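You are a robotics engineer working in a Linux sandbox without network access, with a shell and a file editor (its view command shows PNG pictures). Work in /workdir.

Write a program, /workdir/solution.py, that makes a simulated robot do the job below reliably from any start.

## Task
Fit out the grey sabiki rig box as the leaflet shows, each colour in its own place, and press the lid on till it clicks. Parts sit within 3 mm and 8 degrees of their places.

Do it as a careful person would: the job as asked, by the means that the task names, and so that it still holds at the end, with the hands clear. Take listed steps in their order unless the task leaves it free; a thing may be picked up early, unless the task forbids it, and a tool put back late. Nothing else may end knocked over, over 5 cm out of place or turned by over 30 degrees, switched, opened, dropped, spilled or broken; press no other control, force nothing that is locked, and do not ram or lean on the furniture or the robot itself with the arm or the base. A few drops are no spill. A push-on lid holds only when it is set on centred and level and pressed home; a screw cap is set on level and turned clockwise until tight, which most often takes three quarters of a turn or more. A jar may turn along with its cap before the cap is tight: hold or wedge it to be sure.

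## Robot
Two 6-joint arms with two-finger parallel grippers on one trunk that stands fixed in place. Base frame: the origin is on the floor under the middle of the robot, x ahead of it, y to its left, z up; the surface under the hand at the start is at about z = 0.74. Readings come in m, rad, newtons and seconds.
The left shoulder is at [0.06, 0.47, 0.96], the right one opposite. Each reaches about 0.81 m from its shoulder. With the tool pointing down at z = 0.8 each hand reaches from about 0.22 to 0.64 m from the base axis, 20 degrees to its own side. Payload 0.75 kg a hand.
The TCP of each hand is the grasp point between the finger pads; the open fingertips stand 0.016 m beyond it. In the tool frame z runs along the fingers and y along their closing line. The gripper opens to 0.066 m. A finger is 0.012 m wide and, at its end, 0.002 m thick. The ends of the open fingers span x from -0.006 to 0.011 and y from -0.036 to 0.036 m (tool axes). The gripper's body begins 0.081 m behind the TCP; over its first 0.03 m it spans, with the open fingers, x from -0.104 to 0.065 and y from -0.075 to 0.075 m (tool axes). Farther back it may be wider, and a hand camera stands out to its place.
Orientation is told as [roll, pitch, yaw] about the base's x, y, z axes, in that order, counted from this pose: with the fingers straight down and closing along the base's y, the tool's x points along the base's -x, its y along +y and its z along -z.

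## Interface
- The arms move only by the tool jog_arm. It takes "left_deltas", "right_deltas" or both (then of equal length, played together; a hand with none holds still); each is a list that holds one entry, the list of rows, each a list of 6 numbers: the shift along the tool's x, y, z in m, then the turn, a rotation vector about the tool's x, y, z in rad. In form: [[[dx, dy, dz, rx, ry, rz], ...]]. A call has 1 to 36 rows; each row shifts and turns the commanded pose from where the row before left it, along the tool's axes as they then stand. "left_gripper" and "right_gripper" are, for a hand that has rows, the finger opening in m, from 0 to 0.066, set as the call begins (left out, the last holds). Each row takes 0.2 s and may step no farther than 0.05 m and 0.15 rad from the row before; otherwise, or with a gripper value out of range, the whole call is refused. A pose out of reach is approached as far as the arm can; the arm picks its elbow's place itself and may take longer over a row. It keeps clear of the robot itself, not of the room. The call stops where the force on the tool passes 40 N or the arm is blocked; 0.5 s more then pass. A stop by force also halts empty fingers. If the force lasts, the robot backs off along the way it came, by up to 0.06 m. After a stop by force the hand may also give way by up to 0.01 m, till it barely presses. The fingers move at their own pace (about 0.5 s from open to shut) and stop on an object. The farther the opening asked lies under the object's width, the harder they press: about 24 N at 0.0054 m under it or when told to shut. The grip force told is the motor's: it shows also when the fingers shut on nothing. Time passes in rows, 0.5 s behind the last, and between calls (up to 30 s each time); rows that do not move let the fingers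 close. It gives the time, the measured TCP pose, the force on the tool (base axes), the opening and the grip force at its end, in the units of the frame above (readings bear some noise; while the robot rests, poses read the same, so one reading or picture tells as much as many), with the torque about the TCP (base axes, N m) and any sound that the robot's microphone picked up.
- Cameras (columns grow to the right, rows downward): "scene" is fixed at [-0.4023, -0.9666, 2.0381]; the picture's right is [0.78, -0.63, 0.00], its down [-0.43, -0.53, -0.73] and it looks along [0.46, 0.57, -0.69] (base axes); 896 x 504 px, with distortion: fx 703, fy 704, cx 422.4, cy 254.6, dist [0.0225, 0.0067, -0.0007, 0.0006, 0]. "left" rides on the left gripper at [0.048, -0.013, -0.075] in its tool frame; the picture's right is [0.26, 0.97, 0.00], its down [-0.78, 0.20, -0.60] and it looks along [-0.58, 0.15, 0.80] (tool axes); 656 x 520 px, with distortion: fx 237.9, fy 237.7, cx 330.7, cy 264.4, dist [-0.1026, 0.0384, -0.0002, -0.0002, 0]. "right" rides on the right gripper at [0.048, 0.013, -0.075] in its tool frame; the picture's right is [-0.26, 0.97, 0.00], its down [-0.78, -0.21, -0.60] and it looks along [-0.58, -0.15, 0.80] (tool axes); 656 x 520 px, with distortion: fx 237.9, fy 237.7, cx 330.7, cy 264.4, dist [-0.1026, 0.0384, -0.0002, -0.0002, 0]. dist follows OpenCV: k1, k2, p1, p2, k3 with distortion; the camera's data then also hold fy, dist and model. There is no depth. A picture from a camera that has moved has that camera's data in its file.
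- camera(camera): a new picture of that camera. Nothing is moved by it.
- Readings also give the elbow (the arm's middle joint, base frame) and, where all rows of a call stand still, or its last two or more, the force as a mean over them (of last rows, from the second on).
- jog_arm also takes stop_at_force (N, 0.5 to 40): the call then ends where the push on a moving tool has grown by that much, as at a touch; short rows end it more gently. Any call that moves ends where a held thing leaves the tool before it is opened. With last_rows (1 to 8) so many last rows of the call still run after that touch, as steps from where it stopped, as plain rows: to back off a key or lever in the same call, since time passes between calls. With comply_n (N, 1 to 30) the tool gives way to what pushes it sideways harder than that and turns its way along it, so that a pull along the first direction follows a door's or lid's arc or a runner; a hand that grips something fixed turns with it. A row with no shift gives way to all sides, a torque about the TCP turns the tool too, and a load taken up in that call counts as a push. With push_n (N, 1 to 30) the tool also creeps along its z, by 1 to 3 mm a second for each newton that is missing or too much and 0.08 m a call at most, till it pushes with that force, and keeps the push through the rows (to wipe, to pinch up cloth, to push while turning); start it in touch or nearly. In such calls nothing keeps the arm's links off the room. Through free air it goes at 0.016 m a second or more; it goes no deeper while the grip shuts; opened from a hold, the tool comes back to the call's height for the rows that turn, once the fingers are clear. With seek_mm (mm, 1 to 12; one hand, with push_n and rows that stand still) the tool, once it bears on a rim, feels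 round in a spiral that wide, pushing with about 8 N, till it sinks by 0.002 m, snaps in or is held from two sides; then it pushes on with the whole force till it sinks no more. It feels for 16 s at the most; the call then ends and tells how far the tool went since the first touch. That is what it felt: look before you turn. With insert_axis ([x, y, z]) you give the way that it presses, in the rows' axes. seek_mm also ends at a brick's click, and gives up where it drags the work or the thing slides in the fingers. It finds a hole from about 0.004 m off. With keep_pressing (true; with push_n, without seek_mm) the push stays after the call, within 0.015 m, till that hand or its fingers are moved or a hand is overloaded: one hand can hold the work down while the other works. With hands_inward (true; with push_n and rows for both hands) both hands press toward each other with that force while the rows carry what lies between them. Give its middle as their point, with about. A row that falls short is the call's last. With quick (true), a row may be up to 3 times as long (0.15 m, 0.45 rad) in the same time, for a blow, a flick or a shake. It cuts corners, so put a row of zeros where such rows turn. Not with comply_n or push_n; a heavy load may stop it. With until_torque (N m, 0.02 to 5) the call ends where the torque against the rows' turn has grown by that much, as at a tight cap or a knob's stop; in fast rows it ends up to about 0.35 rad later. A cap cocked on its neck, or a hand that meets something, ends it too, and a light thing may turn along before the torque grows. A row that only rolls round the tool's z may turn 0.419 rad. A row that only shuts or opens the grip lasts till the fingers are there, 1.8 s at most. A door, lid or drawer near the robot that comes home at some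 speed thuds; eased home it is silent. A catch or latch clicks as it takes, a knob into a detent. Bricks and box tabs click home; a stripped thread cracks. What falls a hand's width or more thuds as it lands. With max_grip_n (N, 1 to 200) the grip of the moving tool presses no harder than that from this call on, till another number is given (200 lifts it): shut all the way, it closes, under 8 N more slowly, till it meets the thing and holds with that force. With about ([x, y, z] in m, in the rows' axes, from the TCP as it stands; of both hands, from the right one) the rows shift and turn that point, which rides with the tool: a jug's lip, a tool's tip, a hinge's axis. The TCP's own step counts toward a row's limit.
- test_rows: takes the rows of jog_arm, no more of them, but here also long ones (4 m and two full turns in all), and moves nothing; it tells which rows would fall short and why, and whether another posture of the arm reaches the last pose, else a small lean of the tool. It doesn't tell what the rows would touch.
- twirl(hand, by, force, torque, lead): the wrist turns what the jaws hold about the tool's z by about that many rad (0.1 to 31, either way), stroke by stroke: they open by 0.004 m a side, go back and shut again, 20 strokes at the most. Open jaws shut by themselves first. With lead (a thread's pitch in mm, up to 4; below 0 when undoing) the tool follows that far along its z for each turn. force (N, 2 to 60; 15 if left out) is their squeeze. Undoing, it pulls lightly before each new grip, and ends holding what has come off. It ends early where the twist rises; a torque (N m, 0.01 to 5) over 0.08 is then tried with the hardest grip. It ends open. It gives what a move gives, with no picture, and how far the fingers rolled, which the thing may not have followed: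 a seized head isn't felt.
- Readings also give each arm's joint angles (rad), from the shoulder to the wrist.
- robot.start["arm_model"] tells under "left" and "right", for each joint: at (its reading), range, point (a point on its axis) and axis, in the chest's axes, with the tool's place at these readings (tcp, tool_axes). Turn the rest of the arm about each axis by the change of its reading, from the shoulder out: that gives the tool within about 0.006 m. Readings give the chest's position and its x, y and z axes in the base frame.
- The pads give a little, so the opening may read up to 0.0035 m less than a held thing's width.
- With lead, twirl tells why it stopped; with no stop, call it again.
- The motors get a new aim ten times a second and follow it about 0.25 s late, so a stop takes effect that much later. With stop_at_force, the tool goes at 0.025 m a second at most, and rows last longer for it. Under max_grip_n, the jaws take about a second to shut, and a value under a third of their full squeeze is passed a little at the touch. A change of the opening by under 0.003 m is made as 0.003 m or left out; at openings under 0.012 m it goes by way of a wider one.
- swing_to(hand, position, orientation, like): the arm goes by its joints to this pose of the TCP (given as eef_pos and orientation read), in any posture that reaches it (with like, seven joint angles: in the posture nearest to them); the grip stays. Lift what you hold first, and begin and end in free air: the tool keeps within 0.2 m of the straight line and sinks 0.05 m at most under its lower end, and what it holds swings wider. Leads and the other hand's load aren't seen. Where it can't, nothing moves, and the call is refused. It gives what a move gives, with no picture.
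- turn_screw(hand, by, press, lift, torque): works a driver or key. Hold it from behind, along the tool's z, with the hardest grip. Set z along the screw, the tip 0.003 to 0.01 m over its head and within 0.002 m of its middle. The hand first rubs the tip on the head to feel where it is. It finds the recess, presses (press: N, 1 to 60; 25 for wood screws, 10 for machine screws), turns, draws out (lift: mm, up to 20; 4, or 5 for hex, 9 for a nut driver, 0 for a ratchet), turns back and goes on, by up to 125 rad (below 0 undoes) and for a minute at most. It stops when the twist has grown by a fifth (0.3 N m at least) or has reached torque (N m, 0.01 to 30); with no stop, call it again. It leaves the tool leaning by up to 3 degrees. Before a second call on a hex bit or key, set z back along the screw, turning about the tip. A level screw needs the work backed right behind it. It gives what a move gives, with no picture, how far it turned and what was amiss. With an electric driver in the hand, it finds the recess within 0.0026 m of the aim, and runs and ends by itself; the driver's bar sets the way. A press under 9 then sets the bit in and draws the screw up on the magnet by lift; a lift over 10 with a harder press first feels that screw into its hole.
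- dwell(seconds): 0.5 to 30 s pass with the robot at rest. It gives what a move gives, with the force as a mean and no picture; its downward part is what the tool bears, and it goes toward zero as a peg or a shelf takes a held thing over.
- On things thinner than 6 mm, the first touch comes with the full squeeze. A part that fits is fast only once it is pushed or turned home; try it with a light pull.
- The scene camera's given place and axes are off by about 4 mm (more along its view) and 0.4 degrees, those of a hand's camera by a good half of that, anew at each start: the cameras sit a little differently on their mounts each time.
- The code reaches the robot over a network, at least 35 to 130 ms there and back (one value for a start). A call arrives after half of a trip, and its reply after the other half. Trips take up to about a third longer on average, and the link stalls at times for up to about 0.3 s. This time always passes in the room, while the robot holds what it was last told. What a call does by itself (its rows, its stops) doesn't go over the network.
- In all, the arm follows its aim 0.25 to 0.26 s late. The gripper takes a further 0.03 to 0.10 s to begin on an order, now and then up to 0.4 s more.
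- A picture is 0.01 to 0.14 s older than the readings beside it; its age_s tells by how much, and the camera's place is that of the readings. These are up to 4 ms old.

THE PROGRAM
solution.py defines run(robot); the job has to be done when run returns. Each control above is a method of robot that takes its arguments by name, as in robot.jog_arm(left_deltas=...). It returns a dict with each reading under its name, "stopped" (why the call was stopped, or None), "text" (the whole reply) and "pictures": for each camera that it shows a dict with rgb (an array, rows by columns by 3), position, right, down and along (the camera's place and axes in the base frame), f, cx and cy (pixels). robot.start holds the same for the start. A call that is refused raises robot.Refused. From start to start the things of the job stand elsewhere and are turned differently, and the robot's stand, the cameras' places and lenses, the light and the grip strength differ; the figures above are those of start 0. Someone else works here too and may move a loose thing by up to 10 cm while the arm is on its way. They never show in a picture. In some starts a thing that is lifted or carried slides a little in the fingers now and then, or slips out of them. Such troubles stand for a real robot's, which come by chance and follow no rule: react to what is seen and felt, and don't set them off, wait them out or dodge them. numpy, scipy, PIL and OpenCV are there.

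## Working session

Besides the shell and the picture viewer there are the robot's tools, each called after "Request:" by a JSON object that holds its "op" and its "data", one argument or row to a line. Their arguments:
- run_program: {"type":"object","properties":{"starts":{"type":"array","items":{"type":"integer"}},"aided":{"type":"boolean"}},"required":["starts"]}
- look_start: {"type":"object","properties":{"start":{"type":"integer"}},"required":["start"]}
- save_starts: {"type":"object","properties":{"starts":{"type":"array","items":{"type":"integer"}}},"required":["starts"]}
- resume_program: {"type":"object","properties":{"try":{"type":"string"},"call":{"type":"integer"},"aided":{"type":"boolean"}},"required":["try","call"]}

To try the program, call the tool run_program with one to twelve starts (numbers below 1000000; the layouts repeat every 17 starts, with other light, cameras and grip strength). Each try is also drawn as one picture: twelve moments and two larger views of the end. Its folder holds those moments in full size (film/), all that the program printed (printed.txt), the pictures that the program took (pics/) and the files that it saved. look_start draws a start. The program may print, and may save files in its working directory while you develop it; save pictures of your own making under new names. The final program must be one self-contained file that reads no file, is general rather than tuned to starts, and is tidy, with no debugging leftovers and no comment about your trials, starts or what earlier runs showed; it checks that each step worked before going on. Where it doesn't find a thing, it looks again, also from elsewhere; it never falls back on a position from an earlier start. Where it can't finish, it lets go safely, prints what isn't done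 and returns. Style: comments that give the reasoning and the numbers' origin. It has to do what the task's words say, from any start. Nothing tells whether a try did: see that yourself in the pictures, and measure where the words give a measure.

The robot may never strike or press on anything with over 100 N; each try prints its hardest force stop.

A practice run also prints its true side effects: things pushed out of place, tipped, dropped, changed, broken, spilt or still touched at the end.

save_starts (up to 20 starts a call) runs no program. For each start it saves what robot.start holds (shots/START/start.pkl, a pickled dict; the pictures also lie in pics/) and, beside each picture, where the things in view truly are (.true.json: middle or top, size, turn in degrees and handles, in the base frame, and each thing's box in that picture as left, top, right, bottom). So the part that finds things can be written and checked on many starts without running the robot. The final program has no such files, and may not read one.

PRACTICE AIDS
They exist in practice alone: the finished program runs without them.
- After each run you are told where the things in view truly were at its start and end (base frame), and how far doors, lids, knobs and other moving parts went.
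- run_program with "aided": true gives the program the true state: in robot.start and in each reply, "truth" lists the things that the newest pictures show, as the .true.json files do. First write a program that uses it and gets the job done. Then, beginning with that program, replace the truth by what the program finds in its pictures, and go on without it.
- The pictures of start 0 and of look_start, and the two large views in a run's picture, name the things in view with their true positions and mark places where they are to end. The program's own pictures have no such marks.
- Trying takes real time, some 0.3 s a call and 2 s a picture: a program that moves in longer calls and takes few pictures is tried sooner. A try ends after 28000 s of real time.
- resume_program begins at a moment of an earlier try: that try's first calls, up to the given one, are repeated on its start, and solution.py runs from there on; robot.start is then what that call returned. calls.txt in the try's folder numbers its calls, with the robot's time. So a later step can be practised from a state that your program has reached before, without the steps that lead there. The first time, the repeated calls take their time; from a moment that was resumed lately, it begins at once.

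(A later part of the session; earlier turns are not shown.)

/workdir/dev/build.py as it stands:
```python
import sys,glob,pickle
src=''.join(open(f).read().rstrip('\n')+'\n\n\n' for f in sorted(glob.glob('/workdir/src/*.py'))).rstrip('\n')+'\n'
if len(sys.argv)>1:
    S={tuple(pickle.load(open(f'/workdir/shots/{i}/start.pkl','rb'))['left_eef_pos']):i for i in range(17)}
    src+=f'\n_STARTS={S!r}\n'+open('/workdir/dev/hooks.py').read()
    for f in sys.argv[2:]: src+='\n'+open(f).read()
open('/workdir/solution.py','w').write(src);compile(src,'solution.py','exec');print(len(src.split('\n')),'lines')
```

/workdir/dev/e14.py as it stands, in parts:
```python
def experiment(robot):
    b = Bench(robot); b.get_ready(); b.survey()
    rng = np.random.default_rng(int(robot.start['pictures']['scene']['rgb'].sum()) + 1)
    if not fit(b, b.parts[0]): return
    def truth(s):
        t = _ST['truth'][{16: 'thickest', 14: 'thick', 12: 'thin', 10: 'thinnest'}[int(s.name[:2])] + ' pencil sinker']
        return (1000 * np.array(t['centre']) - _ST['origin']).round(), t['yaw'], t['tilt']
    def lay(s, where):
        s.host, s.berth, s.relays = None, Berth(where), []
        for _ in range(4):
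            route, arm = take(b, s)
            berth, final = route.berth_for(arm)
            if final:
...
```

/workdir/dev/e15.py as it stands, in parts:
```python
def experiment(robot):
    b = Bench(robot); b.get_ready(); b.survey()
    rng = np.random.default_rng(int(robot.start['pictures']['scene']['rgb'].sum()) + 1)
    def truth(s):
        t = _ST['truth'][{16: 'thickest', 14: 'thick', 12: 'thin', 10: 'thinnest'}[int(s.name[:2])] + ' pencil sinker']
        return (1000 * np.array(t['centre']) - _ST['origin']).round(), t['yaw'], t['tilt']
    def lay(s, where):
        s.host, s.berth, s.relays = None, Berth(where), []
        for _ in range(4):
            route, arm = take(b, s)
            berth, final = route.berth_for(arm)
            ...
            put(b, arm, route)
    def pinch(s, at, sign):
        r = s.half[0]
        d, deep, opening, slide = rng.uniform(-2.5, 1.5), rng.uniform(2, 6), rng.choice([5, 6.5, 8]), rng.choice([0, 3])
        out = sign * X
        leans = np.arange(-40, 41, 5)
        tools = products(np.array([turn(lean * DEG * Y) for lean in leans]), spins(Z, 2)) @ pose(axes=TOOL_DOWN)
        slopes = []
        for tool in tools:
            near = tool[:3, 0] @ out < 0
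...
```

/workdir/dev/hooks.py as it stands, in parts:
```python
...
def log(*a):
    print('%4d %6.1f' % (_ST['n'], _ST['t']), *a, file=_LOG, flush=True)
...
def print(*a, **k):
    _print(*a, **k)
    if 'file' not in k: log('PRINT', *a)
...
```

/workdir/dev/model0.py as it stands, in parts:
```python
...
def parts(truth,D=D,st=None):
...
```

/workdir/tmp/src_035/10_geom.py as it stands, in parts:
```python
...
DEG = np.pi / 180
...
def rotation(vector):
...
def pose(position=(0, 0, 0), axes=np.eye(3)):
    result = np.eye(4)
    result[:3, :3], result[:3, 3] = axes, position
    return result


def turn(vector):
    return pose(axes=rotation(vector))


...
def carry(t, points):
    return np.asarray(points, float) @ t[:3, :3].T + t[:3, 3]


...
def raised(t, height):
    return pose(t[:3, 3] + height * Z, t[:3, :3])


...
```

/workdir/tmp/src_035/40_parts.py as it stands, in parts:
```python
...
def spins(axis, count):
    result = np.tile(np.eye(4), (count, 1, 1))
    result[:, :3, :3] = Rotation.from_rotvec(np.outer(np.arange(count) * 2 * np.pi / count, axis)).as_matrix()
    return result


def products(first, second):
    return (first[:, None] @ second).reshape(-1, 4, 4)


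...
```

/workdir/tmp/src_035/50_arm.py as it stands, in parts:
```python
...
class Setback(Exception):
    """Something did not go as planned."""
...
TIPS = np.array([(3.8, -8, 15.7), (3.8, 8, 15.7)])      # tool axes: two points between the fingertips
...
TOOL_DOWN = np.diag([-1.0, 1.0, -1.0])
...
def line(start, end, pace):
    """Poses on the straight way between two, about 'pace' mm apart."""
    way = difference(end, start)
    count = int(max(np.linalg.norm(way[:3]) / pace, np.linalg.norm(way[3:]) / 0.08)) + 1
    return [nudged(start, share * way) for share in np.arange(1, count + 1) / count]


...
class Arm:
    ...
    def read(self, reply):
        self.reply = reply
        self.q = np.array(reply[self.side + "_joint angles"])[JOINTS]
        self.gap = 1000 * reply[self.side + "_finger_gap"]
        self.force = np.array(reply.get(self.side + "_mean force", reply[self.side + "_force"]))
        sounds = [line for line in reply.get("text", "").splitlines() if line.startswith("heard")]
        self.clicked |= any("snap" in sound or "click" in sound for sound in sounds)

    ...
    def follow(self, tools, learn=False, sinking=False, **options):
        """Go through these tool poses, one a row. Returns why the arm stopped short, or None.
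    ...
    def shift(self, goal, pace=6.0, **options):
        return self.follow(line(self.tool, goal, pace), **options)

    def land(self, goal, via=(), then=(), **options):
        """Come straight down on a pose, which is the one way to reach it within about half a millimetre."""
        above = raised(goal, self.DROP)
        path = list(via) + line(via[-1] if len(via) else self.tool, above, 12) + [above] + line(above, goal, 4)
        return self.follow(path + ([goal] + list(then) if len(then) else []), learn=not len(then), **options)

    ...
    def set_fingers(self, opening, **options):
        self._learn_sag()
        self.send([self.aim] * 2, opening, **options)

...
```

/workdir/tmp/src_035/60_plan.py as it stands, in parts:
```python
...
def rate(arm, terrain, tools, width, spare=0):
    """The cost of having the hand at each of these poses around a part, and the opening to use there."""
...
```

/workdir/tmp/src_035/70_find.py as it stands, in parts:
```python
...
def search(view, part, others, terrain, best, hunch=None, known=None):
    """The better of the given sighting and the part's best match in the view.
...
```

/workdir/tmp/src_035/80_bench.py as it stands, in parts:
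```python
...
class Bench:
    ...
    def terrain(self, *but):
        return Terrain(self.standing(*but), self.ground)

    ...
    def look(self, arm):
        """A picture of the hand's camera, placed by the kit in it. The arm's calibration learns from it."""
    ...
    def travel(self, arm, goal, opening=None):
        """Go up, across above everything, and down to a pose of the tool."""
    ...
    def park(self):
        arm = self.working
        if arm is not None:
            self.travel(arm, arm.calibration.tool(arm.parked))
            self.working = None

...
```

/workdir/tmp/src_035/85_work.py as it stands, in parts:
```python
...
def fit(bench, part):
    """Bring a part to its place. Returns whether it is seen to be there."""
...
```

```bash
cd /workdir && python3 - <<'EOF'
import glob,re
for f in sorted(glob.glob('runs/03[34]_*/log.txt')):
    L=open(f).read().split('\n'); cur=None
    for l in L:
        if 'TRUE' in l:
            m=re.search(r'TRUE \[\s*(-?[\d.]+)\s+(-?[\d.]+)\s+(-?[\d.]+)\]',l)
            if m: cur=l
        if cur and (' pick ' in l):
            m=re.search(r'TRUE \[\s*(-?[\d.]+)\s+(-?[\d.]+)\s+(-?[\d.]+)\]',cur); x,y,z=map(float,m.groups())
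            if -5<x<40 and abs(y)<105 and z<20: print(f[5:17], cur[12:].strip(), '|', l[12:].strip()); act=True
            else: act=False
            cur=None
        if 'act' in dir() and act and ('PRINT' in l or 'RESULT' in l or 'max_grip' in l or 'DISL' in l): 
            print('      ', l[12:].strip()[:110])
            if 'RESULT' in l or 'max_grip' in l: act = 'max_grip' in l
EOF
```

```text
034_start1/l TRUE [13. 28. 11.] -106.0 101 | pick 10 mm sinker None
       DISLODGED 10 mm sinker
       PRINT 10 mm sinker: the fingers have no room around it
034_start1/l TRUE [13. 28. 11.] -106.0 101 | pick 10 mm sinker None
       DISLODGED 10 mm sinker
       PRINT 10 mm sinker: the fingers have no room around it
034_start1/l TRUE [13. 28. 11.] -106.0 101 | pick 10 mm sinker None
       DISLODGED 10 mm sinker
       PRINT 10 mm sinker: the fingers have no room around it
034_start1/l TRUE [13. 28. 11.] -106.0 101 | pick 10 mm sinker None
       DISLODGED 10 mm sinker
       PRINT 10 mm sinker: the fingers have no room around it
       PRINT 10 mm sinker: it is nowhere to be seen
       RESULT 10 mm sinker False [13. 28. 11.] -106.0 101
034_start6/l TRUE [ 8.  0. 18.] -90.0 90 | pick 16 mm sinker ('left', 3524, 43.0, 3)
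       fingers r 0.0 -> 42.3 N 29.1 {'max_grip_n': 200}
       fingers r 0.0 -> 15.0 N 29.2 {'max_grip_n': 200}
       RESULT 16 mm sinker True [-31.  25.  34.] -121.0 0
```

```bash
cd /workdir && cat tmp/v1.py; grep -n "left the tool" runs/030_start219/calls.txt runs/031_start224/calls.txt | cut -c1-160; sed -n 36,56p runs/030_start219/calls.txt | cut -c1-100; ls runs/030_start219/pics | head -60 | tr '\n' ' '; echo; ls runs/031_start224/pics | head -70 | tr '\n' ' '
```

```text
import cv2,sys,glob,numpy as np
# v1.py folder n,n,n scale x0,y0,x1,y1 cols
d=sys.argv[1];sc=float(sys.argv[3]);c=list(map(int,sys.argv[4].split(',')));cols=int(sys.argv[5]);ims=[]
for n in sys.argv[2].split(','):
    f=glob.glob(f'runs/{d}/pics/{int(n):03d}_*.png')[0];im=cv2.imread(f)[c[1]:c[3],c[0]:c[2]]
    im=(cv2.resize(im/255,None,fx=sc,fy=sc,interpolation=cv2.INTER_CUBIC).clip(0,1)**.75*255).astype(np.uint8);cv2.putText(im,n,(5,18),0,.6,(0,255,255),1);ims.append(im)
while len(ims)%cols: ims.append(0*ims[0])
cv2.imwrite('tmp/a.png',np.vstack([np.hstack(ims[i:i+cols]) for i in range(0,len(ims),cols)]))
36 82.7 s jog_arm
37 82.7 s camera
38 85.8 s jog_arm
39 85.9 s camera
40 91.4 s jog_arm
41 91.5 s camera
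42 95.0 s jog_arm
43 96.2 s jog_arm
44 96.2 s camera
45 103.0 s jog_arm
46 106.8 s jog_arm
47 106.8 s camera
48 109.9 s jog_arm
49 110.0 s camera
50 113.1 s jog_arm
51 113.1 s camera
52 118.4 s jog_arm
53 118.4 s camera
54 121.5 s jog_arm
55 121.6 s camera
56 125.1 s jog_arm
000_left.json 000_left.png 000_right.json 000_right.png 000_scene.json 000_scene.png 005_right.json 005_right.png 007_right.json 007_right.png 009_left.json 009_left.png 011_left.json 011_left.png 014_left.json 014_left.png 016_left.json 016_left.png 020_right.json 020_right.png 023_right.json 023_right.png 027_left.json 027_left.png 031_left.json 031_left.png 034_left.json 034_left.png 042_left.json 042_left.png 045_left.json 045_left.png 047_left.json 047_left.png 050_left.json 050_left.png 053_left.json 053_left.png 056_left.json 056_left.png 060_left.json 060_left.png 063_left.json 063_left.png 065_left.json 065_left.png 068_left.json 068_left.png 070_left.json 070_left.png 073_left.json 073_left.png 075_left.json 075_left.png 078_left.json 078_left.png 080_left.json 080_left.png 082_left.json 082_left.png 
000_left.json 000_left.png 000_right.json 000_right.png 000_scene.json 000_scene.png 005_right.json 005_right.png 007_right.json 007_right.png 009_left.json 009_left.png 011_left.json 011_left.png 014_left.json 014_left.png 016_left.json 016_left.png 020_right.json 020_right.png 024_right.json 024_right.png 029_left.json 029_left.png 033_left.json 033_left.png 036_left.json 036_left.png 044_left.json 044_left.png 047_left.json 047_left.png 050_left.json 050_left.png 054_left.json 054_left.png 057_left.json 057_left.png 059_left.json 059_left.png 064_right.json 064_right.png 066_right.json 066_right.png 069_right.json 069_right.png 071_right.json 071_right.png 074_right.json 074_right.png 076_right.json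 076_right.png 079_right.json 079_right.png 081_right.json 081_right.png 084_right.json 084_right.png 086_right.json 086_right.png 088_right.json 088_right.png 091_right.json 091_right.png 095_left.json 095_left.png 097_left.json 097_left.png 101_right.json 101_right.png 
```

```bash
cd /workdir && cat src/70_find.py
```

```text
# ------------------------------------------------------------------ finding things

def locate_kit(view, kit):
    """The kit's pose in the base frame from the scene camera, or None. The view is left in kit axes."""
    # It lies within the arms' reach on the table, whose top is at 740 mm, and faces the robot.
    seeds = [pose((450, y, 740 - TABLE_Z), rotation(Z * yaw * DEG)) for y in (0, -90, 90) for yaw in range(-30, 31, 10)]
    view.pose = view.told
    best = max((align(view, [Body(kit.shape, seed)], [], seed, spread((60, 60, 5), (0.3, 0.3, 4))) for seed in seeds),
               key=lambda match: match.score)
    view.pose = inverse(best.pose) @ view.told
    if fit_camera(view, [kit], [], np.eye(4), spread(6, 0.5)).score < 0.25:
        return None
    return view.told @ inverse(view.pose)


def locate_easel(view, kit):
    """The leaflet's easel, which stands somewhere behind the board, or None."""
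    best = max((fit_body(view, Body(EASEL, pose((165, y, TABLE_Z + 1))), [kit], spread((25, 40, 0.5), (0.1, 0.3, 6)))
                for y in (-120, -40, 40, 120)), key=lambda match: match.score)
    return Body(EASEL, best.pose) if best.score > 0.35 else None


WARM = (np.log(np.add(BOARD, DARK)) - np.log(np.add(BOARD, DARK)).mean()).astype(np.float32)       # the board's tint


class Tints:
    """Tells how much the pixels of a view look like a colour, in the light that the kit is seen in."""

    PITCH = 4       # px between the rays that sample the known bodies

    def __init__(self, view, bodies):
        columns, rows = (np.arange((self.PITCH - 1) / 2, size, self.PITCH) for size in view.size)
        pixels = np.stack(np.meshgrid(columns, rows), -1).reshape(-1, 2)
        depth, colour, owner = cast(bodies + view.hand, view.eye, view.rays(pixels))
        board = (colour == BOARD).all(1)
        self.gain = np.median(view.colours(pixels[board]) / BOARD, 0) if board.sum() > 30 else np.ones(3)
        self.logs = view.logs()

        def as_picture(values):
            return cv2.resize(values.reshape(len(rows), len(columns), -1).astype(np.float32), tuple(view.size))

        # Nothing is to be looked for on the fingers, or on the leaflet with its pictures of the parts.
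        hidden = np.array([body.shape is EASEL for body in bodies] + [True] * len(view.hand) + [False])[owner]
        self.free = 1 - cv2.dilate(as_picture(hidden), np.ones((7, 7)))
        self.known = as_picture(colour)
        self.explained = cv2.dilate(self.like(self.known), np.ones((5, 5)))
        self.new = None         # from 0 to 1, how much each pixel differs from an earlier view's
        if view.before:
            moved = as_picture(view.before.pixels(view.eye + view.rays(pixels) * depth.clip(0, 999)[:, None]) - pixels)
            gained = (self.logs - lookup(view.before.logs(), np.dstack(np.indices(self.free.shape)[::-1]) + moved)).mean(-1)
            gained -= np.median(gained[self.free > 0.5])
            # A thing that has come also darkens what is around it, so only what is lighter counts in full.
            change = cv2.medianBlur((100 * np.maximum(gained, -0.4 * gained)).clip(0, 99).astype(np.uint8), 9) / np.float32(10)
            self.new = change ** 4 / (change ** 4 + 1) * as_picture(depth < 260)

    def like(self, colour, mirror=0.0):
        """From 0 to 1 for each pixel. The colour may have taken on the board's tint by the share 'mirror'."""
        wanted = np.log(np.minimum(self.gain * colour, 255) + DARK).astype(np.float32)
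        ratio = self.logs - wanted
        shade = ratio.mean(-1)
        tint = ratio - shade[..., None]
        tint -= (tint @ WARM / (WARM @ WARM)).clip(0, mirror)[..., None] * WARM
        tint = (tint ** 2).sum(-1)
        # Shadows and side faces are darker by up to half; strong colours vary the most in their tint.
        width = 0.04 + 0.25 * wanted.std(-1)
        return (1 + tint / width ** 2 + ((shade + 0.25) / 0.5) ** 2) ** -3 * self.free

    def odds(self, colour):
        """From 0 to 1, how much better the colour (None for holes) accounts for each pixel than the known bodies do."""
        if colour is None:
            return self.pits()
        like = self.like(colour, mirror=float(np.ptp(colour) < 20))     # lead and white plastic reflect the board
        # In the grey box, a darker or lighter grey may be mere light and shade. Only an earlier view can tell.
        kin = cv2.dilate((unit(self.known) @ unit(colour) > 0.998).astype(np.float32), np.ones((5, 5))) * (max(colour) < 150)
        if self.new is not None:
            return (self.new * like / (like + self.explained * (1 - kin) + 0.01)).astype(np.float32)
        return (like / (like + np.maximum(self.explained, 3 * like * kin) + 0.01)).astype(np.float32)

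    def pits(self):
        """From 0 to 1, how much each pixel lies in a small dark patch that the known bodies do not account for."""
        seen, known = (cv2.morphologyEx(logs.mean(-1), cv2.MORPH_BLACKHAT, np.ones((31, 31))).clip(0, 0.5) / 0.5
                       for logs in (self.logs, np.log(self.known + DARK)))
        return 0.7 * seen * (1 - 0.7 * cv2.dilate(known, np.ones((5, 5)))) * self.free      # weaker evidence than a colour


def resting(body, shift, yaw, footing):
    """The covariance of a body at rest. One camera hardly tells its distance or how it is tipped; its footing does."""
    lean, height = footing
    reach = np.abs(body.shape.corners @ body.pose[:2, :3].T).max(0)     # a long body cannot tip without one end rising
    return spread((shift, shift, height), (*np.minimum(lean, 3 * height / reach[::-1] / DEG), yaw))


def fit_at_rest(view, part, where, others, shift, yaw, footing):
    body = Body(part.shape, where)
    return fit_body(view, body, others, resting(body, shift, yaw, footing), view.hand)


def outline_scores(view, odds, corners):
    """How well outlines, each given by a set of corners, enclose a patch of high odds."""
    pixels = view.pixels(corners)
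    ways = np.array([level(angle)[:2] for angle in range(0, 360, 30)])
    rim = np.take_along_axis(pixels, (pixels @ ways.T).argmax(1)[..., None], 1)
    rim = np.concatenate([rim, (rim + np.roll(rim, 1, 1)) / 2], 1)
    middle = rim.mean(1, keepdims=True)
    inside = np.mean([lookup(odds, middle + share * (rim - middle)).mean(1) for share in (0.85, 0.7, 0.4)], 0)
    outside = lookup(odds, middle + 1.15 * (rim - middle) + 2 * unit(rim - middle)).mean(1)
    return (inside - 0.5 * outside) * (view.shows(rim).mean(1) > 0.7)


def patch_scores(view, odds, patches, poses):
    return np.mean([outline_scores(view, odds, patch @ np.swapaxes(poses[:, :3, :3], 1, 2) + poses[:, None, :3, 3])
                    for patch in patches], 0)


def guesses(view, part, rest, odds, patches, terrain, grid):
    """Scores and poses of the part at rest, at any point of the grid, whose patches best match the odds."""
    middle = carry(rest, patches[len(patches) // 2].mean(0))
    rest = pose(-middle * [1, 1, 0]) @ rest         # so that it spins about that patch
    if np.median(np.ptp(patches[0], axis=0)) > 25:
        grid = grid[(grid % 6 < 3).all(1)]          # for a large patch, fewer spots go farther
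    spots = np.c_[grid, terrain.under(grid, 5)]
    pixels = view.pixels(spots + middle * Z)
    in_view = view.shows(pixels) & (unit(spots - view.eye) @ view.pose[:3, 2] > 0.4) & (spots[:, 2] < 60)
    blobs = cv2.GaussianBlur(odds, (0, 0), 4) - 0.7 * cv2.blur(odds, (45, 45))
    blobs -= 0.6 * cv2.dilate(blobs, np.ones((21, 21)))      # so that one bright streak does not take all the spots
    spots = spots[np.argsort(np.where(in_view, -lookup(blobs, pixels), 9))[:300]]
    turns = np.array(part.distinct(spins(Z, 48 if part.shape.radius > 40 else 24) @ rest))
    poses = products(np.array([pose(spot) for spot in spots]), turns)
    poses = poses[terrain.room(poses, part.shape.points[::len(part.shape.points) // 40], 0) > -5]
    if not len(poses):
        return
    scores = patch_scores(view, odds, patches, poses)
    scores -= 0.2 * (poses[:, 2, 3] - rest[2, 3] > FLOOR_Z + 1)         # few things come to rest on top of others
    least = max(0.15, 0.6 * scores.max())
    for _ in range(5):
        if scores.max() > least:
            best = poses[scores.argmax()]
            yield scores.max(), best
            scores[np.linalg.norm(poses[:, :3, 3] - best[:3, 3], axis=1) < max(10, part.shape.radius / 2.5)] = 0


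def brass_vote(view, point):
    """From 0 to 1, how clearly a line that is yellower than its surroundings shows within 3.5 mm of a point."""
    pixels = view.pixels(point + np.dstack(np.mgrid[-9:9:0.5, -9:9:0.5]) @ view.pose[:3, :2].T)
    yellow = cv2.GaussianBlur(np.log(view.colours(pixels) + DARK) @ np.float32([0.5, 0.5, -1]), (0, 0), 1)
    lines = cv2.morphologyEx(yellow, cv2.MORPH_TOPHAT, np.ones((11, 11))) * view.shows(pixels)
    return float(np.interp(lines[11:-11, 11:-11].max(), (0.1, 0.35), (0, 1)))       # from mere grain to wire in the shade


def label_vote(view, part, where):
    """From -1 to 1, how well the side that faces the camera shows the part's label or eye the right way round."""
    if part.eye is not None:
        return brass_vote(view, carry(where, part.eye))
    for face, label in part.labels:
        if unit(carry(inverse(where @ face), view.eye))[2] > 0.2:
            up, right = np.meshgrid(*(np.arange(-size / 4 - 3.5, size / 4 + 3.5, 0.5) for size in label.shape), indexing="ij")
            points = carry(where @ face, np.stack([right, -up, 0 * up], -1))
            patch = view.colours(view.pixels(points)).mean(-1)
            return float(cv2.matchTemplate(patch, label, cv2.TM_CCOEFF_NORMED).max())
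    return 0.0


def read_label(view, part):
    """Turn the part's pose to a look-alike whose label shows clearly better."""
    votes = [(label_vote(view, part, alike), alike) for alike in part.look_alikes(part.pose)]
    vote, alike = max(votes, key=lambda entry: entry[0])
    if vote > max(0.6, votes[0][0] + 0.08):
        part.pose = alike


def tell_apart(view, part, others, where, footing):
    """The best match among the poses in which the part would fill about the same space."""
    matches = [fit_at_rest(view, part, alike, others, 1.5, 2, footing) for alike in part.look_alikes(where)]
    return max(matches, key=lambda m: m.count * (m.score - 0.3 + 0.5 * label_vote(view, part, m.pose)))


def all_guesses(view, part, terrain, tints, hunch):
    """Scores, poses and footings: in the part's berths and at rest anywhere else, or only at and around a hunch."""
    rests = []
    for rest in part.rests:
        if not any(np.abs((np.abs(rest[2, :3]) - np.abs(other[2, :3])) @ part.half) < 2 for other in rests):
            rests.append(rest)
    berths = [berth.pose for berth in part.relays] + [part.place] * (part.host is None or part.host.pose is not None)
    berths = [(where, SLOTTED) for where in berths if terrain.under(where[:3, 3], 0) < where[2, 3] + 12 * (part.host is not None)]
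    grid = np.mgrid[-260:260:3, -480:480:3].reshape(2, -1).T
    if hunch:
        berths = [(hunch.pose, hunch.footing)]
        grid = grid[np.linalg.norm(grid - hunch.pose[:2, 3], axis=1) < 15 + part.shape.radius]
    for colour, patches in part.keys:
        odds = tints.odds(colour)
        for where, footing in berths:
            score = patch_scores(view, odds, patches, where[None])[0]
            # An upright white plate takes on the colour of what is around it, so its edges have to do.
            if hunch or score > 0.1 or score and np.array_equal(colour, WHITE):
                yield max(score, 0.1), where, footing
        for rest in rests:
            for score, where in guesses(view, part, rest, odds, patches, terrain, grid):
                yield score, where, LEVEL if where[2, 3] - rest[2, 3] < 1 else PERCHED


class Sighting:
    """A part that was searched for, scored by the sum of the shares of its edges and its colour that show."""

    SURE, LIKELY, FAINT = 1.1, 0.7, 0.6

    def __init__(self, where=None, footing=None, score=LIKELY, edges=0.0):
        self.pose, self.footing, self.score, self.edges = where, footing, score, edges


def count_near(spots, where):
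    return sum(np.linalg.norm(where[:3, 3] - spot_at) < 12 for spot_at in spots)


def search(view, part, others, terrain, best, hunch=None, known=None):
    """The better of the given sighting and the part's best match in the view.

    With a list of known spots, any other that is worth a closer look will do, though few of the edges match.
    """
    least = part.least_score if known is None else 0.2
    for outline, where, footing in all_guesses(view, part, terrain, Tints(view, others), hunch):
        match = fit_at_rest(view, part, where, others, 3, 8, footing)
        promising = match.score > least - 0.15 and match.score + outline > best.score - 0.3
        if promising and not count_near(known or (), match.pose):
            match = tell_apart(view, part, others, match.pose, footing)
            # The few edges of a part that would be mostly hidden are easily matched by chance.
            bare = len(Edges(view, [Body(part.shape, match.pose)], [])) + 1
            score = match.score + outline - max(0.6 - match.count / bare, 0) - 0.25 * count_near(part.mirages, match.pose)
            if match.score > least and match.count >= (12 if footing == SLOTTED else 20) and score > best.score:
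                best = Sighting(match.pose, footing, score, match.score)
        if best.score > Sighting.SURE + 0.2 and not hunch:
            break
    return best


def shaken(poses, copies, shift, angle):
    """Each pose, and copies of it that are shifted and turned at random by about so many mm and degrees."""
    steps = RANDOM.normal(size=(len(poses), copies, 6)) * np.repeat([shift, angle * DEG], 3)
    steps[:, 0] = 0
    result, steps = np.repeat(poses, copies, 0), steps.reshape(-1, 6)
    result[:, :3, 3] += steps[:, :3]
    result[:, :3, :3] = Rotation.from_rotvec(steps[:, 3:]).as_matrix() @ result[:, :3, :3]
    return result


class Locator:
    """Finds a part near a hunch, however it is tipped, in views from several sides."""

    def __init__(self, views, part, others, terrain):
        self.views, self.part, self.others, self.terrain = views, part, others, terrain
        tints = [Tints(view, others) for view in views]
        self.odds = [[each.odds(colour) for each in tints] for colour, _ in part.keys]
        self.points = part.shape.points[::len(part.shape.points) // 120 + 1]

    def outlines(self, poses):
        """For each of the part's keys, how well the poses enclose it."""
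        return np.array([np.mean([patch_scores(view, odds, patches, poses) for view, odds in zip(self.views, maps)], 0)
                         for (_, patches), maps in zip(self.part.keys, self.odds)])

    def unreal(self, poses):
        """By how many mm, beyond 1.5, the poses lie inside something or hang in the air."""
        sunk = -self.terrain.room(poses, self.points * (1 - 1.5 / self.part.half), 0)
        return np.maximum(sunk, self.terrain.room(poses, self.points, 1.5) - 1.5).clip(0)

    def tipped_poses(self, seeds):
        """Poses that touch the terrain are shaken and sifted by their outline, till three unlike ones are left."""
        def sifted(poses):
            return poses[np.argsort(0.03 * self.unreal(poses) - self.outlines(poses).mean(0))]

        poses = np.concatenate([shaken(seeds, 4000 // len(seeds), *sizes) for sizes in ((10, 15), (10, 90), (25, 40))])
        poses[:, 2, 3] -= self.terrain.room(poses, self.points, 0)
        for shift in (5, 3, 2, 1.2):
            poses = shaken(sifted(poses)[:120], 16, shift, 1.5 * shift / self.part.shape.radius / DEG)
        found = []
        for where in sifted(poses)[:400]:
            if len(found) < 3 and all(np.greater(self.part.error(where, other), (6, 20)).any() for other in found):
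                found.append(where)
        return found

    def judge(self, where, footing, berthed):
        """The merit and the sighting of a pose after a fit of its edges. In a berth it may lie below the terrain."""
        part, body = self.part, Body(self.part.shape, where)
        match = fit_in_stereo(self.views, body, self.others, spread(3, 8) if footing == PERCHED else resting(body, 2, 3, footing))
        merit = match.score + 0.5 * np.mean([label_vote(view, part, match.pose) for view in self.views])
        # The more freedom a pose has, the better it matches by chance; and few things come down on their heads.
        merit -= 0.1 * (footing == PERCHED) - 0.05 * min(part.righted(match.pose)[2, 2], 0)
        merit -= 0 if berthed else 0.02 * self.unreal(match.pose[None])[0]
        score = match.score + self.outlines(match.pose[None]).max() - 0.25 * count_near(part.mirages, match.pose)
        where = part.righted(match.pose) if footing == PERCHED else match.pose
        return merit * min(match.count / 100, 1), Sighting(where, footing, score, match.score)

    def best(self, hunch, suspects):
        alikes, berthed = np.array(self.part.look_alikes(hunch.pose)), hunch.footing == SLOTTED
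        results = [self.judge(where, hunch.footing, berthed) for where in alikes]
        results += [self.judge(where, PERCHED, berthed) for where in suspects]
        results += [self.judge(alike, PERCHED, False) for where in self.tipped_poses(alikes)
                    for alike in self.part.look_alikes(where)]
        merits = np.array([merit for merit, _ in results])
        merits[0] += 0.04       # the hunch stands unless it is clearly beaten
        return results[merits.argmax()][1]
```

```bash
cd /workdir && python3 tmp/v1.py 030_start219 050,053,056 1 100,0,600,300 3 && cp tmp/a.png tmp/a1.png && python3 tmp/v1.py 031_start224 054,057,059 1 100,0,600,300 3 && python3 -c "
import cv2,numpy as np
cv2.imwrite('tmp/a.png',np.vstack([cv2.imread('tmp/a1.png'),cv2.imread('tmp/a.png')]))"
```

```text
(no output)
```

View /workdir/tmp/a.png

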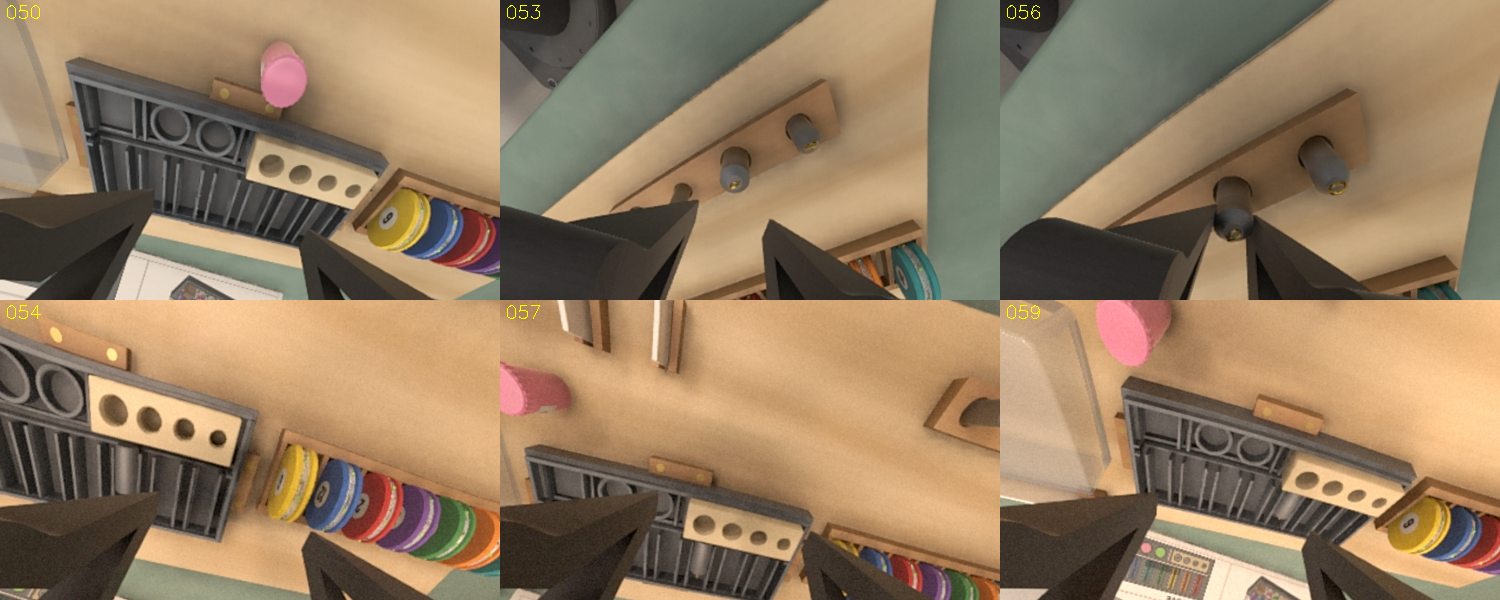

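```bash
cd /workdir && python3 - <<'EOF'
s=open('dev/e15.py').read()
i=s.index('    def pinch(')
s=s[:i].replace("    rng = np","    if not fit(b, b.parts[0]): return\n    rng = np",1)+'''    def pinch(s, at, slot):
        r = s.half[0]
        d, deep, opening = rng.uniform(0, 2.5), rng.uniform(1, 4), rng.choice([17.5, 19, 20.5]) if r == 8 else rng.choice([2 * r + 2, 19])
        leans = np.arange(-30, 31, 5)
        tools = products(np.array([turn(lean * DEG * Y) for lean in leans]), spins(Z, 2)) @ pose(axes=TOOL_DOWN)
        xs = []
        for tool in tools:
            near = tool[0, 0] < 0
            corner, edge = (np.array([8.8, 0, 15.7]), np.array([0.2, 0, -1])) if near else (np.array([-1.2, 0, 15.7]), np.array([-0.36, 0, -1]))
            edge = tool[:3, :3] @ edge
            x = -16.6 + d + 15 * max(-edge[0] / edge[2], 0)
            low = min((tool[:3, :3] @ (x, 0, 15.7))[2] for x in (-1.2, 8.8)) - (tool[:3, :3] @ corner)[2]
            xs.append(x - 4 * low)
            tool[:3, 3] = np.array([x, slot, 20 - deep - low]) - tool[:3, :3] @ corner
        costs = np.array([rate(arm, b.terrain(), pose(25 * Z) @ tools, 0)[0] + 0.15 * (arm is not b.working) + 0.3 * np.array(xs) for arm in b.arms])
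        if not np.isfinite(costs.min()): raise Setback('reach')
        i, j = np.unravel_index(costs.argmin(), costs.shape)
        arm, tool = b.arms[i], tools[j]
        b.travel(arm, raised(tool, 22), opening); b.look(arm)
        st0 = arm.land(raised(tool, 17), then=line(raised(tool, 17), tool, 2))
        offs = (carry(arm.tool, TIPS) - carry(tool, TIPS)).mean(0).round(1); F = arm.force.round(1); g0 = arm.gap
        arm.set_fingers(0, max_grip_n=200); g1 = arm.gap
        offs2 = (carry(arm.tool, TIPS) - carry(tool, TIPS)).mean(0).round(1)
        if g1 > 2 * r + 2: arm.set_fingers(opening + 4)
        st = arm.shift(raised(tool, 45), pace=2.5)
        if not st: st = arm.follow(line(arm.tool, pose(-50 * Y) @ raised(tool, 45), 10) + line(pose(-50 * Y) @ raised(tool, 45), raised(tool, 45), 10))
        b.look(arm); g2 = arm.gap
        now = truth(s)
        log('RESULT', s.name[:2], 'OK' if now[0][2] > 32 else 'no', 'lean %d d %.1f deep %.1f open %.1f' % (leans[j // 2], d, deep, opening), offs, offs2, F, 'gaps %.1f %.1f %.1f' % (g0, g1, g2), bool(st0), bool(st), at, *now)
        if now[0][2] > 32 and g2 > 3:
            arm.land(pose((6 - now[0][0]) * X * (abs(6 - now[0][0]) < 4)) @ raised(tool, deep + 4)); arm.set_fingers(2 * r + 4); arm.shift(raised(tool, 30)); b.look(arm)
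        return True
    order = [1, 2] if _ST['start'] % 2 == 0 else [1, 3]
    for s, slot in zip([b.parts[i] for i in order], (30, 60)):
        try:
            if not lay(s, pose((8, slot, 29), rotation(np.pi / 2 * Y))): continue
            for _ in range(7 if s.half[0] == 8 else 4):
                at, yaw, tilt = truth(s)
                if at[2] > 21 or abs(at[1] - slot) > 5 or at[0] > 14: log('GONE', at); break
                if not pinch(s, at, slot): break
        except Setback as e:
            log('SETBACK', e)
            for arm in b.arms: arm.load = None
    b.park()
'''
open('dev/e16.py','w').write(s)
EOF
python3 dev/build.py dev dev/e16.py
```

```text
2609 lines
```

Request:
{"op": "run_program", "data": {
  "starts": [0,1,2,7,14,15],
  "aided": true
}}

```text
start 0: the program ran to its end; ended at 311 s after 134 calls; force stops 0; side effects: none; picture: runs/040_start0/film.png
truly, at the start (base frame, m): sinker rack middle [0.323, 0.031, 0.773], turned 87.0 degrees; thinnest pencil sinker middle [0.325, 0.19, 0.783], turned -90.0 degrees; thin pencil sinker middle [0.325, 0.27, 0.783], turned -90.0 degrees; thick pencil sinker middle [0.325, 0.15, 0.783], turned -90.0 degrees; thickest pencil sinker middle [0.325, 0.23, 0.783], turned -90.0 degrees; long divider middle [0.56, -0.29, 0.774], turned -90.0 degrees; short divider middle [0.34, -0.06, 0.775], turned -90.0 degrees; short divider middle [0.34, -0.105, 0.775], turned -90.0 degrees; green bead tube middle [0.562, -0.157, 0.781], turned 79.0 degrees; pink bead tube middle [0.343, -0.268, 0.781], turned -171.0 degrees; snap carton middle [0.64, -0.294, 0.754], turned 102.0 degrees; red rig winder middle [0.465, 0.179, 0.784], turned 0.0 degrees; orange rig winder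 middle [0.465, 0.281, 0.784], turned 0.0 degrees; yellow rig winder middle [0.465, 0.111, 0.784], turned 0.0 degrees; green rig winder middle [0.465, 0.247, 0.784], turned 0.0 degrees; teal rig winder middle [0.465, 0.315, 0.784], turned 0.0 degrees
truly, at the end (base frame, m): sinker rack middle [0.448, 0.017, 0.777], turned -90.0 degrees; thinnest pencil sinker middle [0.325, 0.19, 0.783], turned -90.0 degrees; thin pencil sinker middle [0.325, 0.27, 0.783], turned -90.0 degrees; thick pencil sinker middle [0.496, 0.02, 0.769], turned 89.0 degrees; thickest pencil sinker middle [0.488, -0.01, 0.772], turned -139.0 degrees; long divider middle [0.56, -0.289, 0.774], turned -90.0 degrees; short divider middle [0.34, -0.06, 0.775], turned -90.0 degrees; short divider middle [0.34, -0.105, 0.775], turned -90.0 degrees; green bead tube middle [0.562, -0.156, 0.781], turned 79.0 degrees; pink bead tube middle [0.343, -0.268, 0.781], turned -171.0 degrees; snap carton middle [0.64, -0.294, 0.754], turned 102.0 degrees; red rig winder middle [0.465, 0.18, 0.785], turned -180.0 degrees; orange rig winder middle [0.465, 0.282, 0.785], turned -180.0 degrees; yellow rig winder middle [0.465, 0.112, 0.785], turned -180.0 degrees; green rig winder middle [0.465, 0.248, 0.785], turned -180.0 degrees; teal rig winder middle [0.465, 0.316, 0.785], turned -180.0 degrees

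start 1: the program ran to its end; ended at 338 s after 149 calls; force stops 0; side effects: none; picture: runs/040_start1/film.png
truly, at the start (base frame, m): sinker rack middle [0.34, 0.135, 0.773], turned -90.0 degrees; thinnest pencil sinker middle [0.325, 0.29, 0.783], turned -90.0 degrees; thin pencil sinker middle [0.325, 0.37, 0.783], turned -90.0 degrees; thick pencil sinker middle [0.325, 0.25, 0.783], turned -90.0 degrees; thickest pencil sinker middle [0.325, 0.33, 0.783], turned -90.0 degrees; long divider middle [0.56, -0.19, 0.774], turned -90.0 degrees; short divider middle [0.34, 0.04, 0.775], turned -90.0 degrees; short divider middle [0.34, -0.005, 0.775], turned -90.0 degrees; green bead tube middle [0.318, -0.162, 0.781], turned -38.0 degrees; pink bead tube middle [0.372, -0.164, 0.781], turned -87.0 degrees; snap carton middle [0.567, -0.044, 0.782], turned -113.0 degrees; red rig winder middle [0.465, 0.279, 0.784], turned 0.0 degrees; orange rig winder middle [0.465, 0.381, 0.784], turned 0.0 degrees; yellow rig winder middle [0.465, 0.211, 0.784], turned 0.0 degrees; green rig winder middle [0.465, 0.347, 0.784], turned 0.0 degrees; teal rig winder middle [0.465, 0.415, 0.784], turned 0.0 degrees
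truly, at the end (base frame, m): sinker rack middle [0.448, 0.117, 0.777], turned -90.0 degrees; thinnest pencil sinker middle [0.325, 0.29, 0.783], turned -90.0 degrees; thin pencil sinker middle [0.497, 0.118, 0.768], turned 88.0 degrees; thick pencil sinker middle [0.325, 0.25, 0.783], turned -90.0 degrees; thickest pencil sinker middle [0.487, 0.089, 0.773], turned 111.0 degrees; long divider middle [0.56, -0.19, 0.774], turned -90.0 degrees; short divider middle [0.34, 0.04, 0.775], turned -90.0 degrees; short divider middle [0.34, -0.005, 0.775], turned -90.0 degrees; green bead tube middle [0.318, -0.162, 0.781], turned -38.0 degrees; pink bead tube middle [0.372, -0.164, 0.781], turned -87.0 degrees; snap carton middle [0.567, -0.044, 0.782], turned -113.0 degrees; red rig winder middle [0.465, 0.279, 0.785], turned 0.0 degrees; orange rig winder middle [0.465, 0.381, 0.785], turned 0.0 degrees; yellow rig winder middle [0.465, 0.211, 0.785], turned 0.0 degrees; green rig winder middle [0.465, 0.347, 0.785], turned 0.0 degrees; teal rig winder middle [0.465, 0.415, 0.785], turned 0.0 degrees

start 2: the program ran to its end; ended at 278 s after 116 calls; force stops 0; side effects: none; picture: runs/040_start2/film.png
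truly, at the start (base frame, m): sinker rack middle [0.328, 0.04, 0.773], turned -24.0 degrees; thinnest pencil sinker middle [0.325, 0.24, 0.783], turned -90.0 degrees; thin pencil sinker middle [0.325, 0.32, 0.783], turned -90.0 degrees; thick pencil sinker middle [0.325, 0.2, 0.783], turned -90.0 degrees; thickest pencil sinker middle [0.325, 0.28, 0.783], turned -90.0 degrees; long divider middle [0.56, -0.24, 0.774], turned -90.0 degrees; short divider middle [0.34, -0.01, 0.775], turned -90.0 degrees; short divider middle [0.34, -0.055, 0.775], turned -90.0 degrees; green bead tube middle [0.32, -0.171, 0.781], turned 0.0 degrees; pink bead tube middle [0.573, 0.06, 0.781], turned 85.0 degrees; snap carton middle [0.368, -0.157, 0.782], turned 12.0 degrees; red rig winder middle [0.465, 0.229, 0.784], turned 0.0 degrees; orange rig winder middle [0.465, 0.331, 0.784], turned 0.0 degrees; yellow rig winder middle [0.465, 0.161, 0.784], turned 0.0 degrees; green rig winder middle [0.465, 0.297, 0.784], turned 0.0 degrees; teal rig winder middle [0.465, 0.365, 0.784], turned 0.0 degrees
truly, at the end (base frame, m): sinker rack middle [0.448, 0.067, 0.777], turned -90.0 degrees; thinnest pencil sinker middle [0.325, 0.24, 0.783], turned -90.0 degrees; thin pencil sinker middle [0.325, 0.32, 0.783], turned -90.0 degrees; thick pencil sinker middle [0.496, 0.07, 0.769], turned 92.0 degrees; thickest pencil sinker middle [0.382, 0.153, 0.78], turned -16.0 degrees; long divider middle [0.56, -0.24, 0.774], turned -90.0 degrees; short divider middle [0.34, -0.01, 0.775], turned -90.0 degrees; short divider middle [0.34, -0.055, 0.775], turned -90.0 degrees; green bead tube middle [0.32, -0.171, 0.781], turned 0.0 degrees; pink bead tube middle [0.573, 0.06, 0.781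], turned 85.0 degrees; snap carton middle [0.368, -0.157, 0.782], turned 12.0 degrees; red rig winder middle [0.465, 0.229, 0.785], turned 0.0 degrees; orange rig winder middle [0.465, 0.331, 0.785], turned 0.0 degrees; yellow rig winder middle [0.465, 0.161, 0.785], turned 0.0 degrees; green rig winder middle [0.465, 0.297, 0.785], turned 0.0 degrees; teal rig winder middle [0.465, 0.365, 0.785], turned 0.0 degrees

start 7: the program ran to its end; ended at 329 s after 143 calls; force stops 0; side effects: none; picture: runs/040_start7/film.png
truly, at the start (base frame, m): sinker rack middle [0.388, 0.02, 0.773], turned 92.0 degrees; thinnest pencil sinker middle [0.325, 0.24, 0.783], turned -90.0 degrees; thin pencil sinker middle [0.325, 0.32, 0.783], turned -90.0 degrees; thick pencil sinker middle [0.325, 0.2, 0.783], turned -90.0 degrees; thickest pencil sinker middle [0.325, 0.28, 0.783], turned -90.0 degrees; long divider middle [0.56, -0.24, 0.774], turned -90.0 degrees; short divider middle [0.34, -0.01, 0.775], turned -90.0 degrees; short divider middle [0.34, -0.055, 0.775], turned -90.0 degrees; green bead tube middle [0.317, -0.097, 0.781], turned -87.0 degrees; pink bead tube middle [0.357, -0.115, 0.781], turned -143.0 degrees; snap carton middle [0.351, -0.248, 0.782], turned -155.0 degrees; red rig winder middle [0.465, 0.229, 0.784], turned 0.0 degrees; orange rig winder middle [0.465, 0.331, 0.784], turned 0.0 degrees; yellow rig winder middle [0.465, 0.161, 0.784], turned 0.0 degrees; green rig winder middle [0.465, 0.297, 0.784], turned 0.0 degrees; teal rig winder middle [0.465, 0.365, 0.784], turned 0.0 degrees
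truly, at the end (base frame, m): sinker rack middle [0.448, 0.067, 0.777], turned -90.0 degrees; thinnest pencil sinker middle [0.325, 0.24, 0.783], turned -90.0 degrees; thin pencil sinker middle [0.498, 0.068, 0.768], turned 93.0 degrees; thick pencil sinker middle [0.325, 0.2, 0.783], turned -90.0 degrees; thickest pencil sinker middle [0.498, 0.039, 0.77], turned 90.0 degrees; long divider middle [0.56, -0.24, 0.774], turned -90.0 degrees; short divider middle [0.34, -0.01, 0.775], turned -90.0 degrees; short divider middle [0.34, -0.055, 0.775], turned -90.0 degrees; green bead tube middle [0.317, -0.097, 0.781], turned -87.0 degrees; pink bead tube middle [0.357, -0.115, 0.781], turned -143.0 degrees; snap carton middle [0.351, -0.248, 0.782], turned -155.0 degrees; red rig winder middle [0.465, 0.229, 0.785], turned 0.0 degrees; orange rig winder middle [0.465, 0.331, 0.785], turned 0.0 degrees; yellow rig winder middle [0.465, 0.161, 0.785], turned 0.0 degrees; green rig winder middle [0.465, 0.297, 0.785], turned 0.0 degrees; teal rig winder middle [0.465, 0.365, 0.785], turned 0.0 degrees

start 14: the program ran to its end; ended at 382 s after 166 calls; force stops 0; side effects: none; picture: runs/040_start14/film.png
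truly, at the start (base frame, m): sinker rack middle [0.34, 0.085, 0.773], turned -90.0 degrees; thinnest pencil sinker middle [0.325, 0.24, 0.783], turned -90.0 degrees; thin pencil sinker middle [0.325, 0.32, 0.783], turned -90.0 degrees; thick pencil sinker middle [0.325, 0.2, 0.783], turned -90.0 degrees; thickest pencil sinker middle [0.325, 0.28, 0.783], turned -90.0 degrees; long divider middle [0.56, -0.24, 0.774], turned -90.0 degrees; short divider middle [0.34, -0.01, 0.775], turned -90.0 degrees; short divider middle [0.34, -0.055, 0.775], turned -90.0 degrees; green bead tube middle [0.335, -0.133, 0.781], turned 31.0 degrees; pink bead tube middle [0.384, 0.087, 0.781], turned 61.0 degrees; snap carton middle [0.341, -0.087, 0.782], turned 94.0 degrees; red rig winder middle [0.465, 0.229, 0.784], turned 0.0 degrees; orange rig winder middle [0.465, 0.331, 0.784], turned 0.0 degrees; yellow rig winder middle [0.465, 0.161, 0.784], turned 0.0 degrees; green rig winder middle [0.465, 0.297, 0.784], turned 0.0 degrees; teal rig winder middle [0.465, 0.365, 0.784], turned 0.0 degrees
truly, at the end (base frame, m): sinker rack middle [0.448, 0.067, 0.777], turned -90.0 degrees; thinnest pencil sinker middle [0.325, 0.24, 0.783], turned -90.0 degrees; thin pencil sinker middle [0.325, 0.32, 0.783], turned -90.0 degrees; thick pencil sinker middle [0.499, 0.07, 0.769], turned 90.0 degrees; thickest pencil sinker middle [0.489, 0.04, 0.772], turned -139.0 degrees; long divider middle [0.56, -0.24, 0.774], turned -90.0 degrees; short divider middle [0.34, -0.01, 0.775], turned -90.0 degrees; short divider middle [0.34, -0.055, 0.775], turned -90.0 degrees; green bead tube middle [0.335, -0.133, 0.781], turned 31.0 degrees; pink bead tube middle [0.384, 0.087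, 0.781], turned 61.0 degrees; snap carton middle [0.341, -0.087, 0.782], turned 94.0 degrees; red rig winder middle [0.465, 0.229, 0.785], turned -180.0 degrees; orange rig winder middle [0.465, 0.331, 0.785], turned -180.0 degrees; yellow rig winder middle [0.465, 0.161, 0.785], turned -180.0 degrees; green rig winder middle [0.465, 0.297, 0.785], turned -180.0 degrees; teal rig winder middle [0.465, 0.365, 0.785], turned -180.0 degrees

start 15: the program ran to its end; ended at 250 s after 107 calls; force stops 0; side effects: none; picture: runs/040_start15/film.png
truly, at the start (base frame, m): sinker rack middle [0.39, 0.135, 0.773], turned -90.0 degrees; thinnest pencil sinker middle [0.375, 0.29, 0.783], turned -90.0 degrees; thin pencil sinker middle [0.375, 0.37, 0.783], turned -90.0 degrees; thick pencil sinker middle [0.375, 0.25, 0.783], turned -90.0 degrees; thickest pencil sinker middle [0.375, 0.33, 0.783], turned -90.0 degrees; long divider middle [0.61, -0.19, 0.774], turned -90.0 degrees; short divider middle [0.39, 0.04, 0.775], turned -90.0 degrees; short divider middle [0.39, -0.005, 0.775], turned -90.0 degrees; green bead tube middle [0.419, -0.093, 0.781], turned -19.0 degrees; pink bead tube middle [0.447, 0.073, 0.781], turned 91.0 degrees; snap carton middle [0.418, -0.145, 0.782], turned -167.0 degrees; red rig winder middle [0.515, 0.279, 0.784], turned 0.0 degrees; orange rig winder middle [0.515, 0.381, 0.784], turned 0.0 degrees; yellow rig winder middle [0.515, 0.211, 0.784], turned 0.0 degrees; green rig winder middle [0.515, 0.347, 0.784], turned 0.0 degrees; teal rig winder middle [0.515, 0.415, 0.784], turned 0.0 degrees
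truly, at the end (base frame, m): sinker rack middle [0.498, 0.117, 0.777], turned -90.0 degrees; thinnest pencil sinker middle [0.375, 0.29, 0.783], turned -90.0 degrees; thin pencil sinker middle [0.447, 0.202, 0.764], turned 180.0 degrees; thick pencil sinker middle [0.375, 0.25, 0.783], turned -90.0 degrees; thickest pencil sinker middle [0.536, 0.09, 0.776], turned -90.0 degrees; long divider middle [0.61, -0.19, 0.774], turned -90.0 degrees; short divider middle [0.39, 0.04, 0.775], turned -90.0 degrees; short divider middle [0.39, -0.005, 0.775], turned -90.0 degrees; green bead tube middle [0.419, -0.093, 0.781], turned -19.0 degrees; pink bead tube middle [0.447, 0.073, 0.781], turned 91.0 degrees; snap carton middle [0.418, -0.145, 0.782], turned -167.0 degrees; red rig winder middle [0.515, 0.279, 0.785], turned 0.0 degrees; orange rig winder middle [0.515, 0.381, 0.785], turned 0.0 degrees; yellow rig winder middle [0.515, 0.211, 0.785], turned 0.0 degrees; green rig winder middle [0.515, 0.347, 0.785], turned 0.0 degrees; teal rig winder middle [0.515, 0.415, 0.785], turned 0.0 degrees
```

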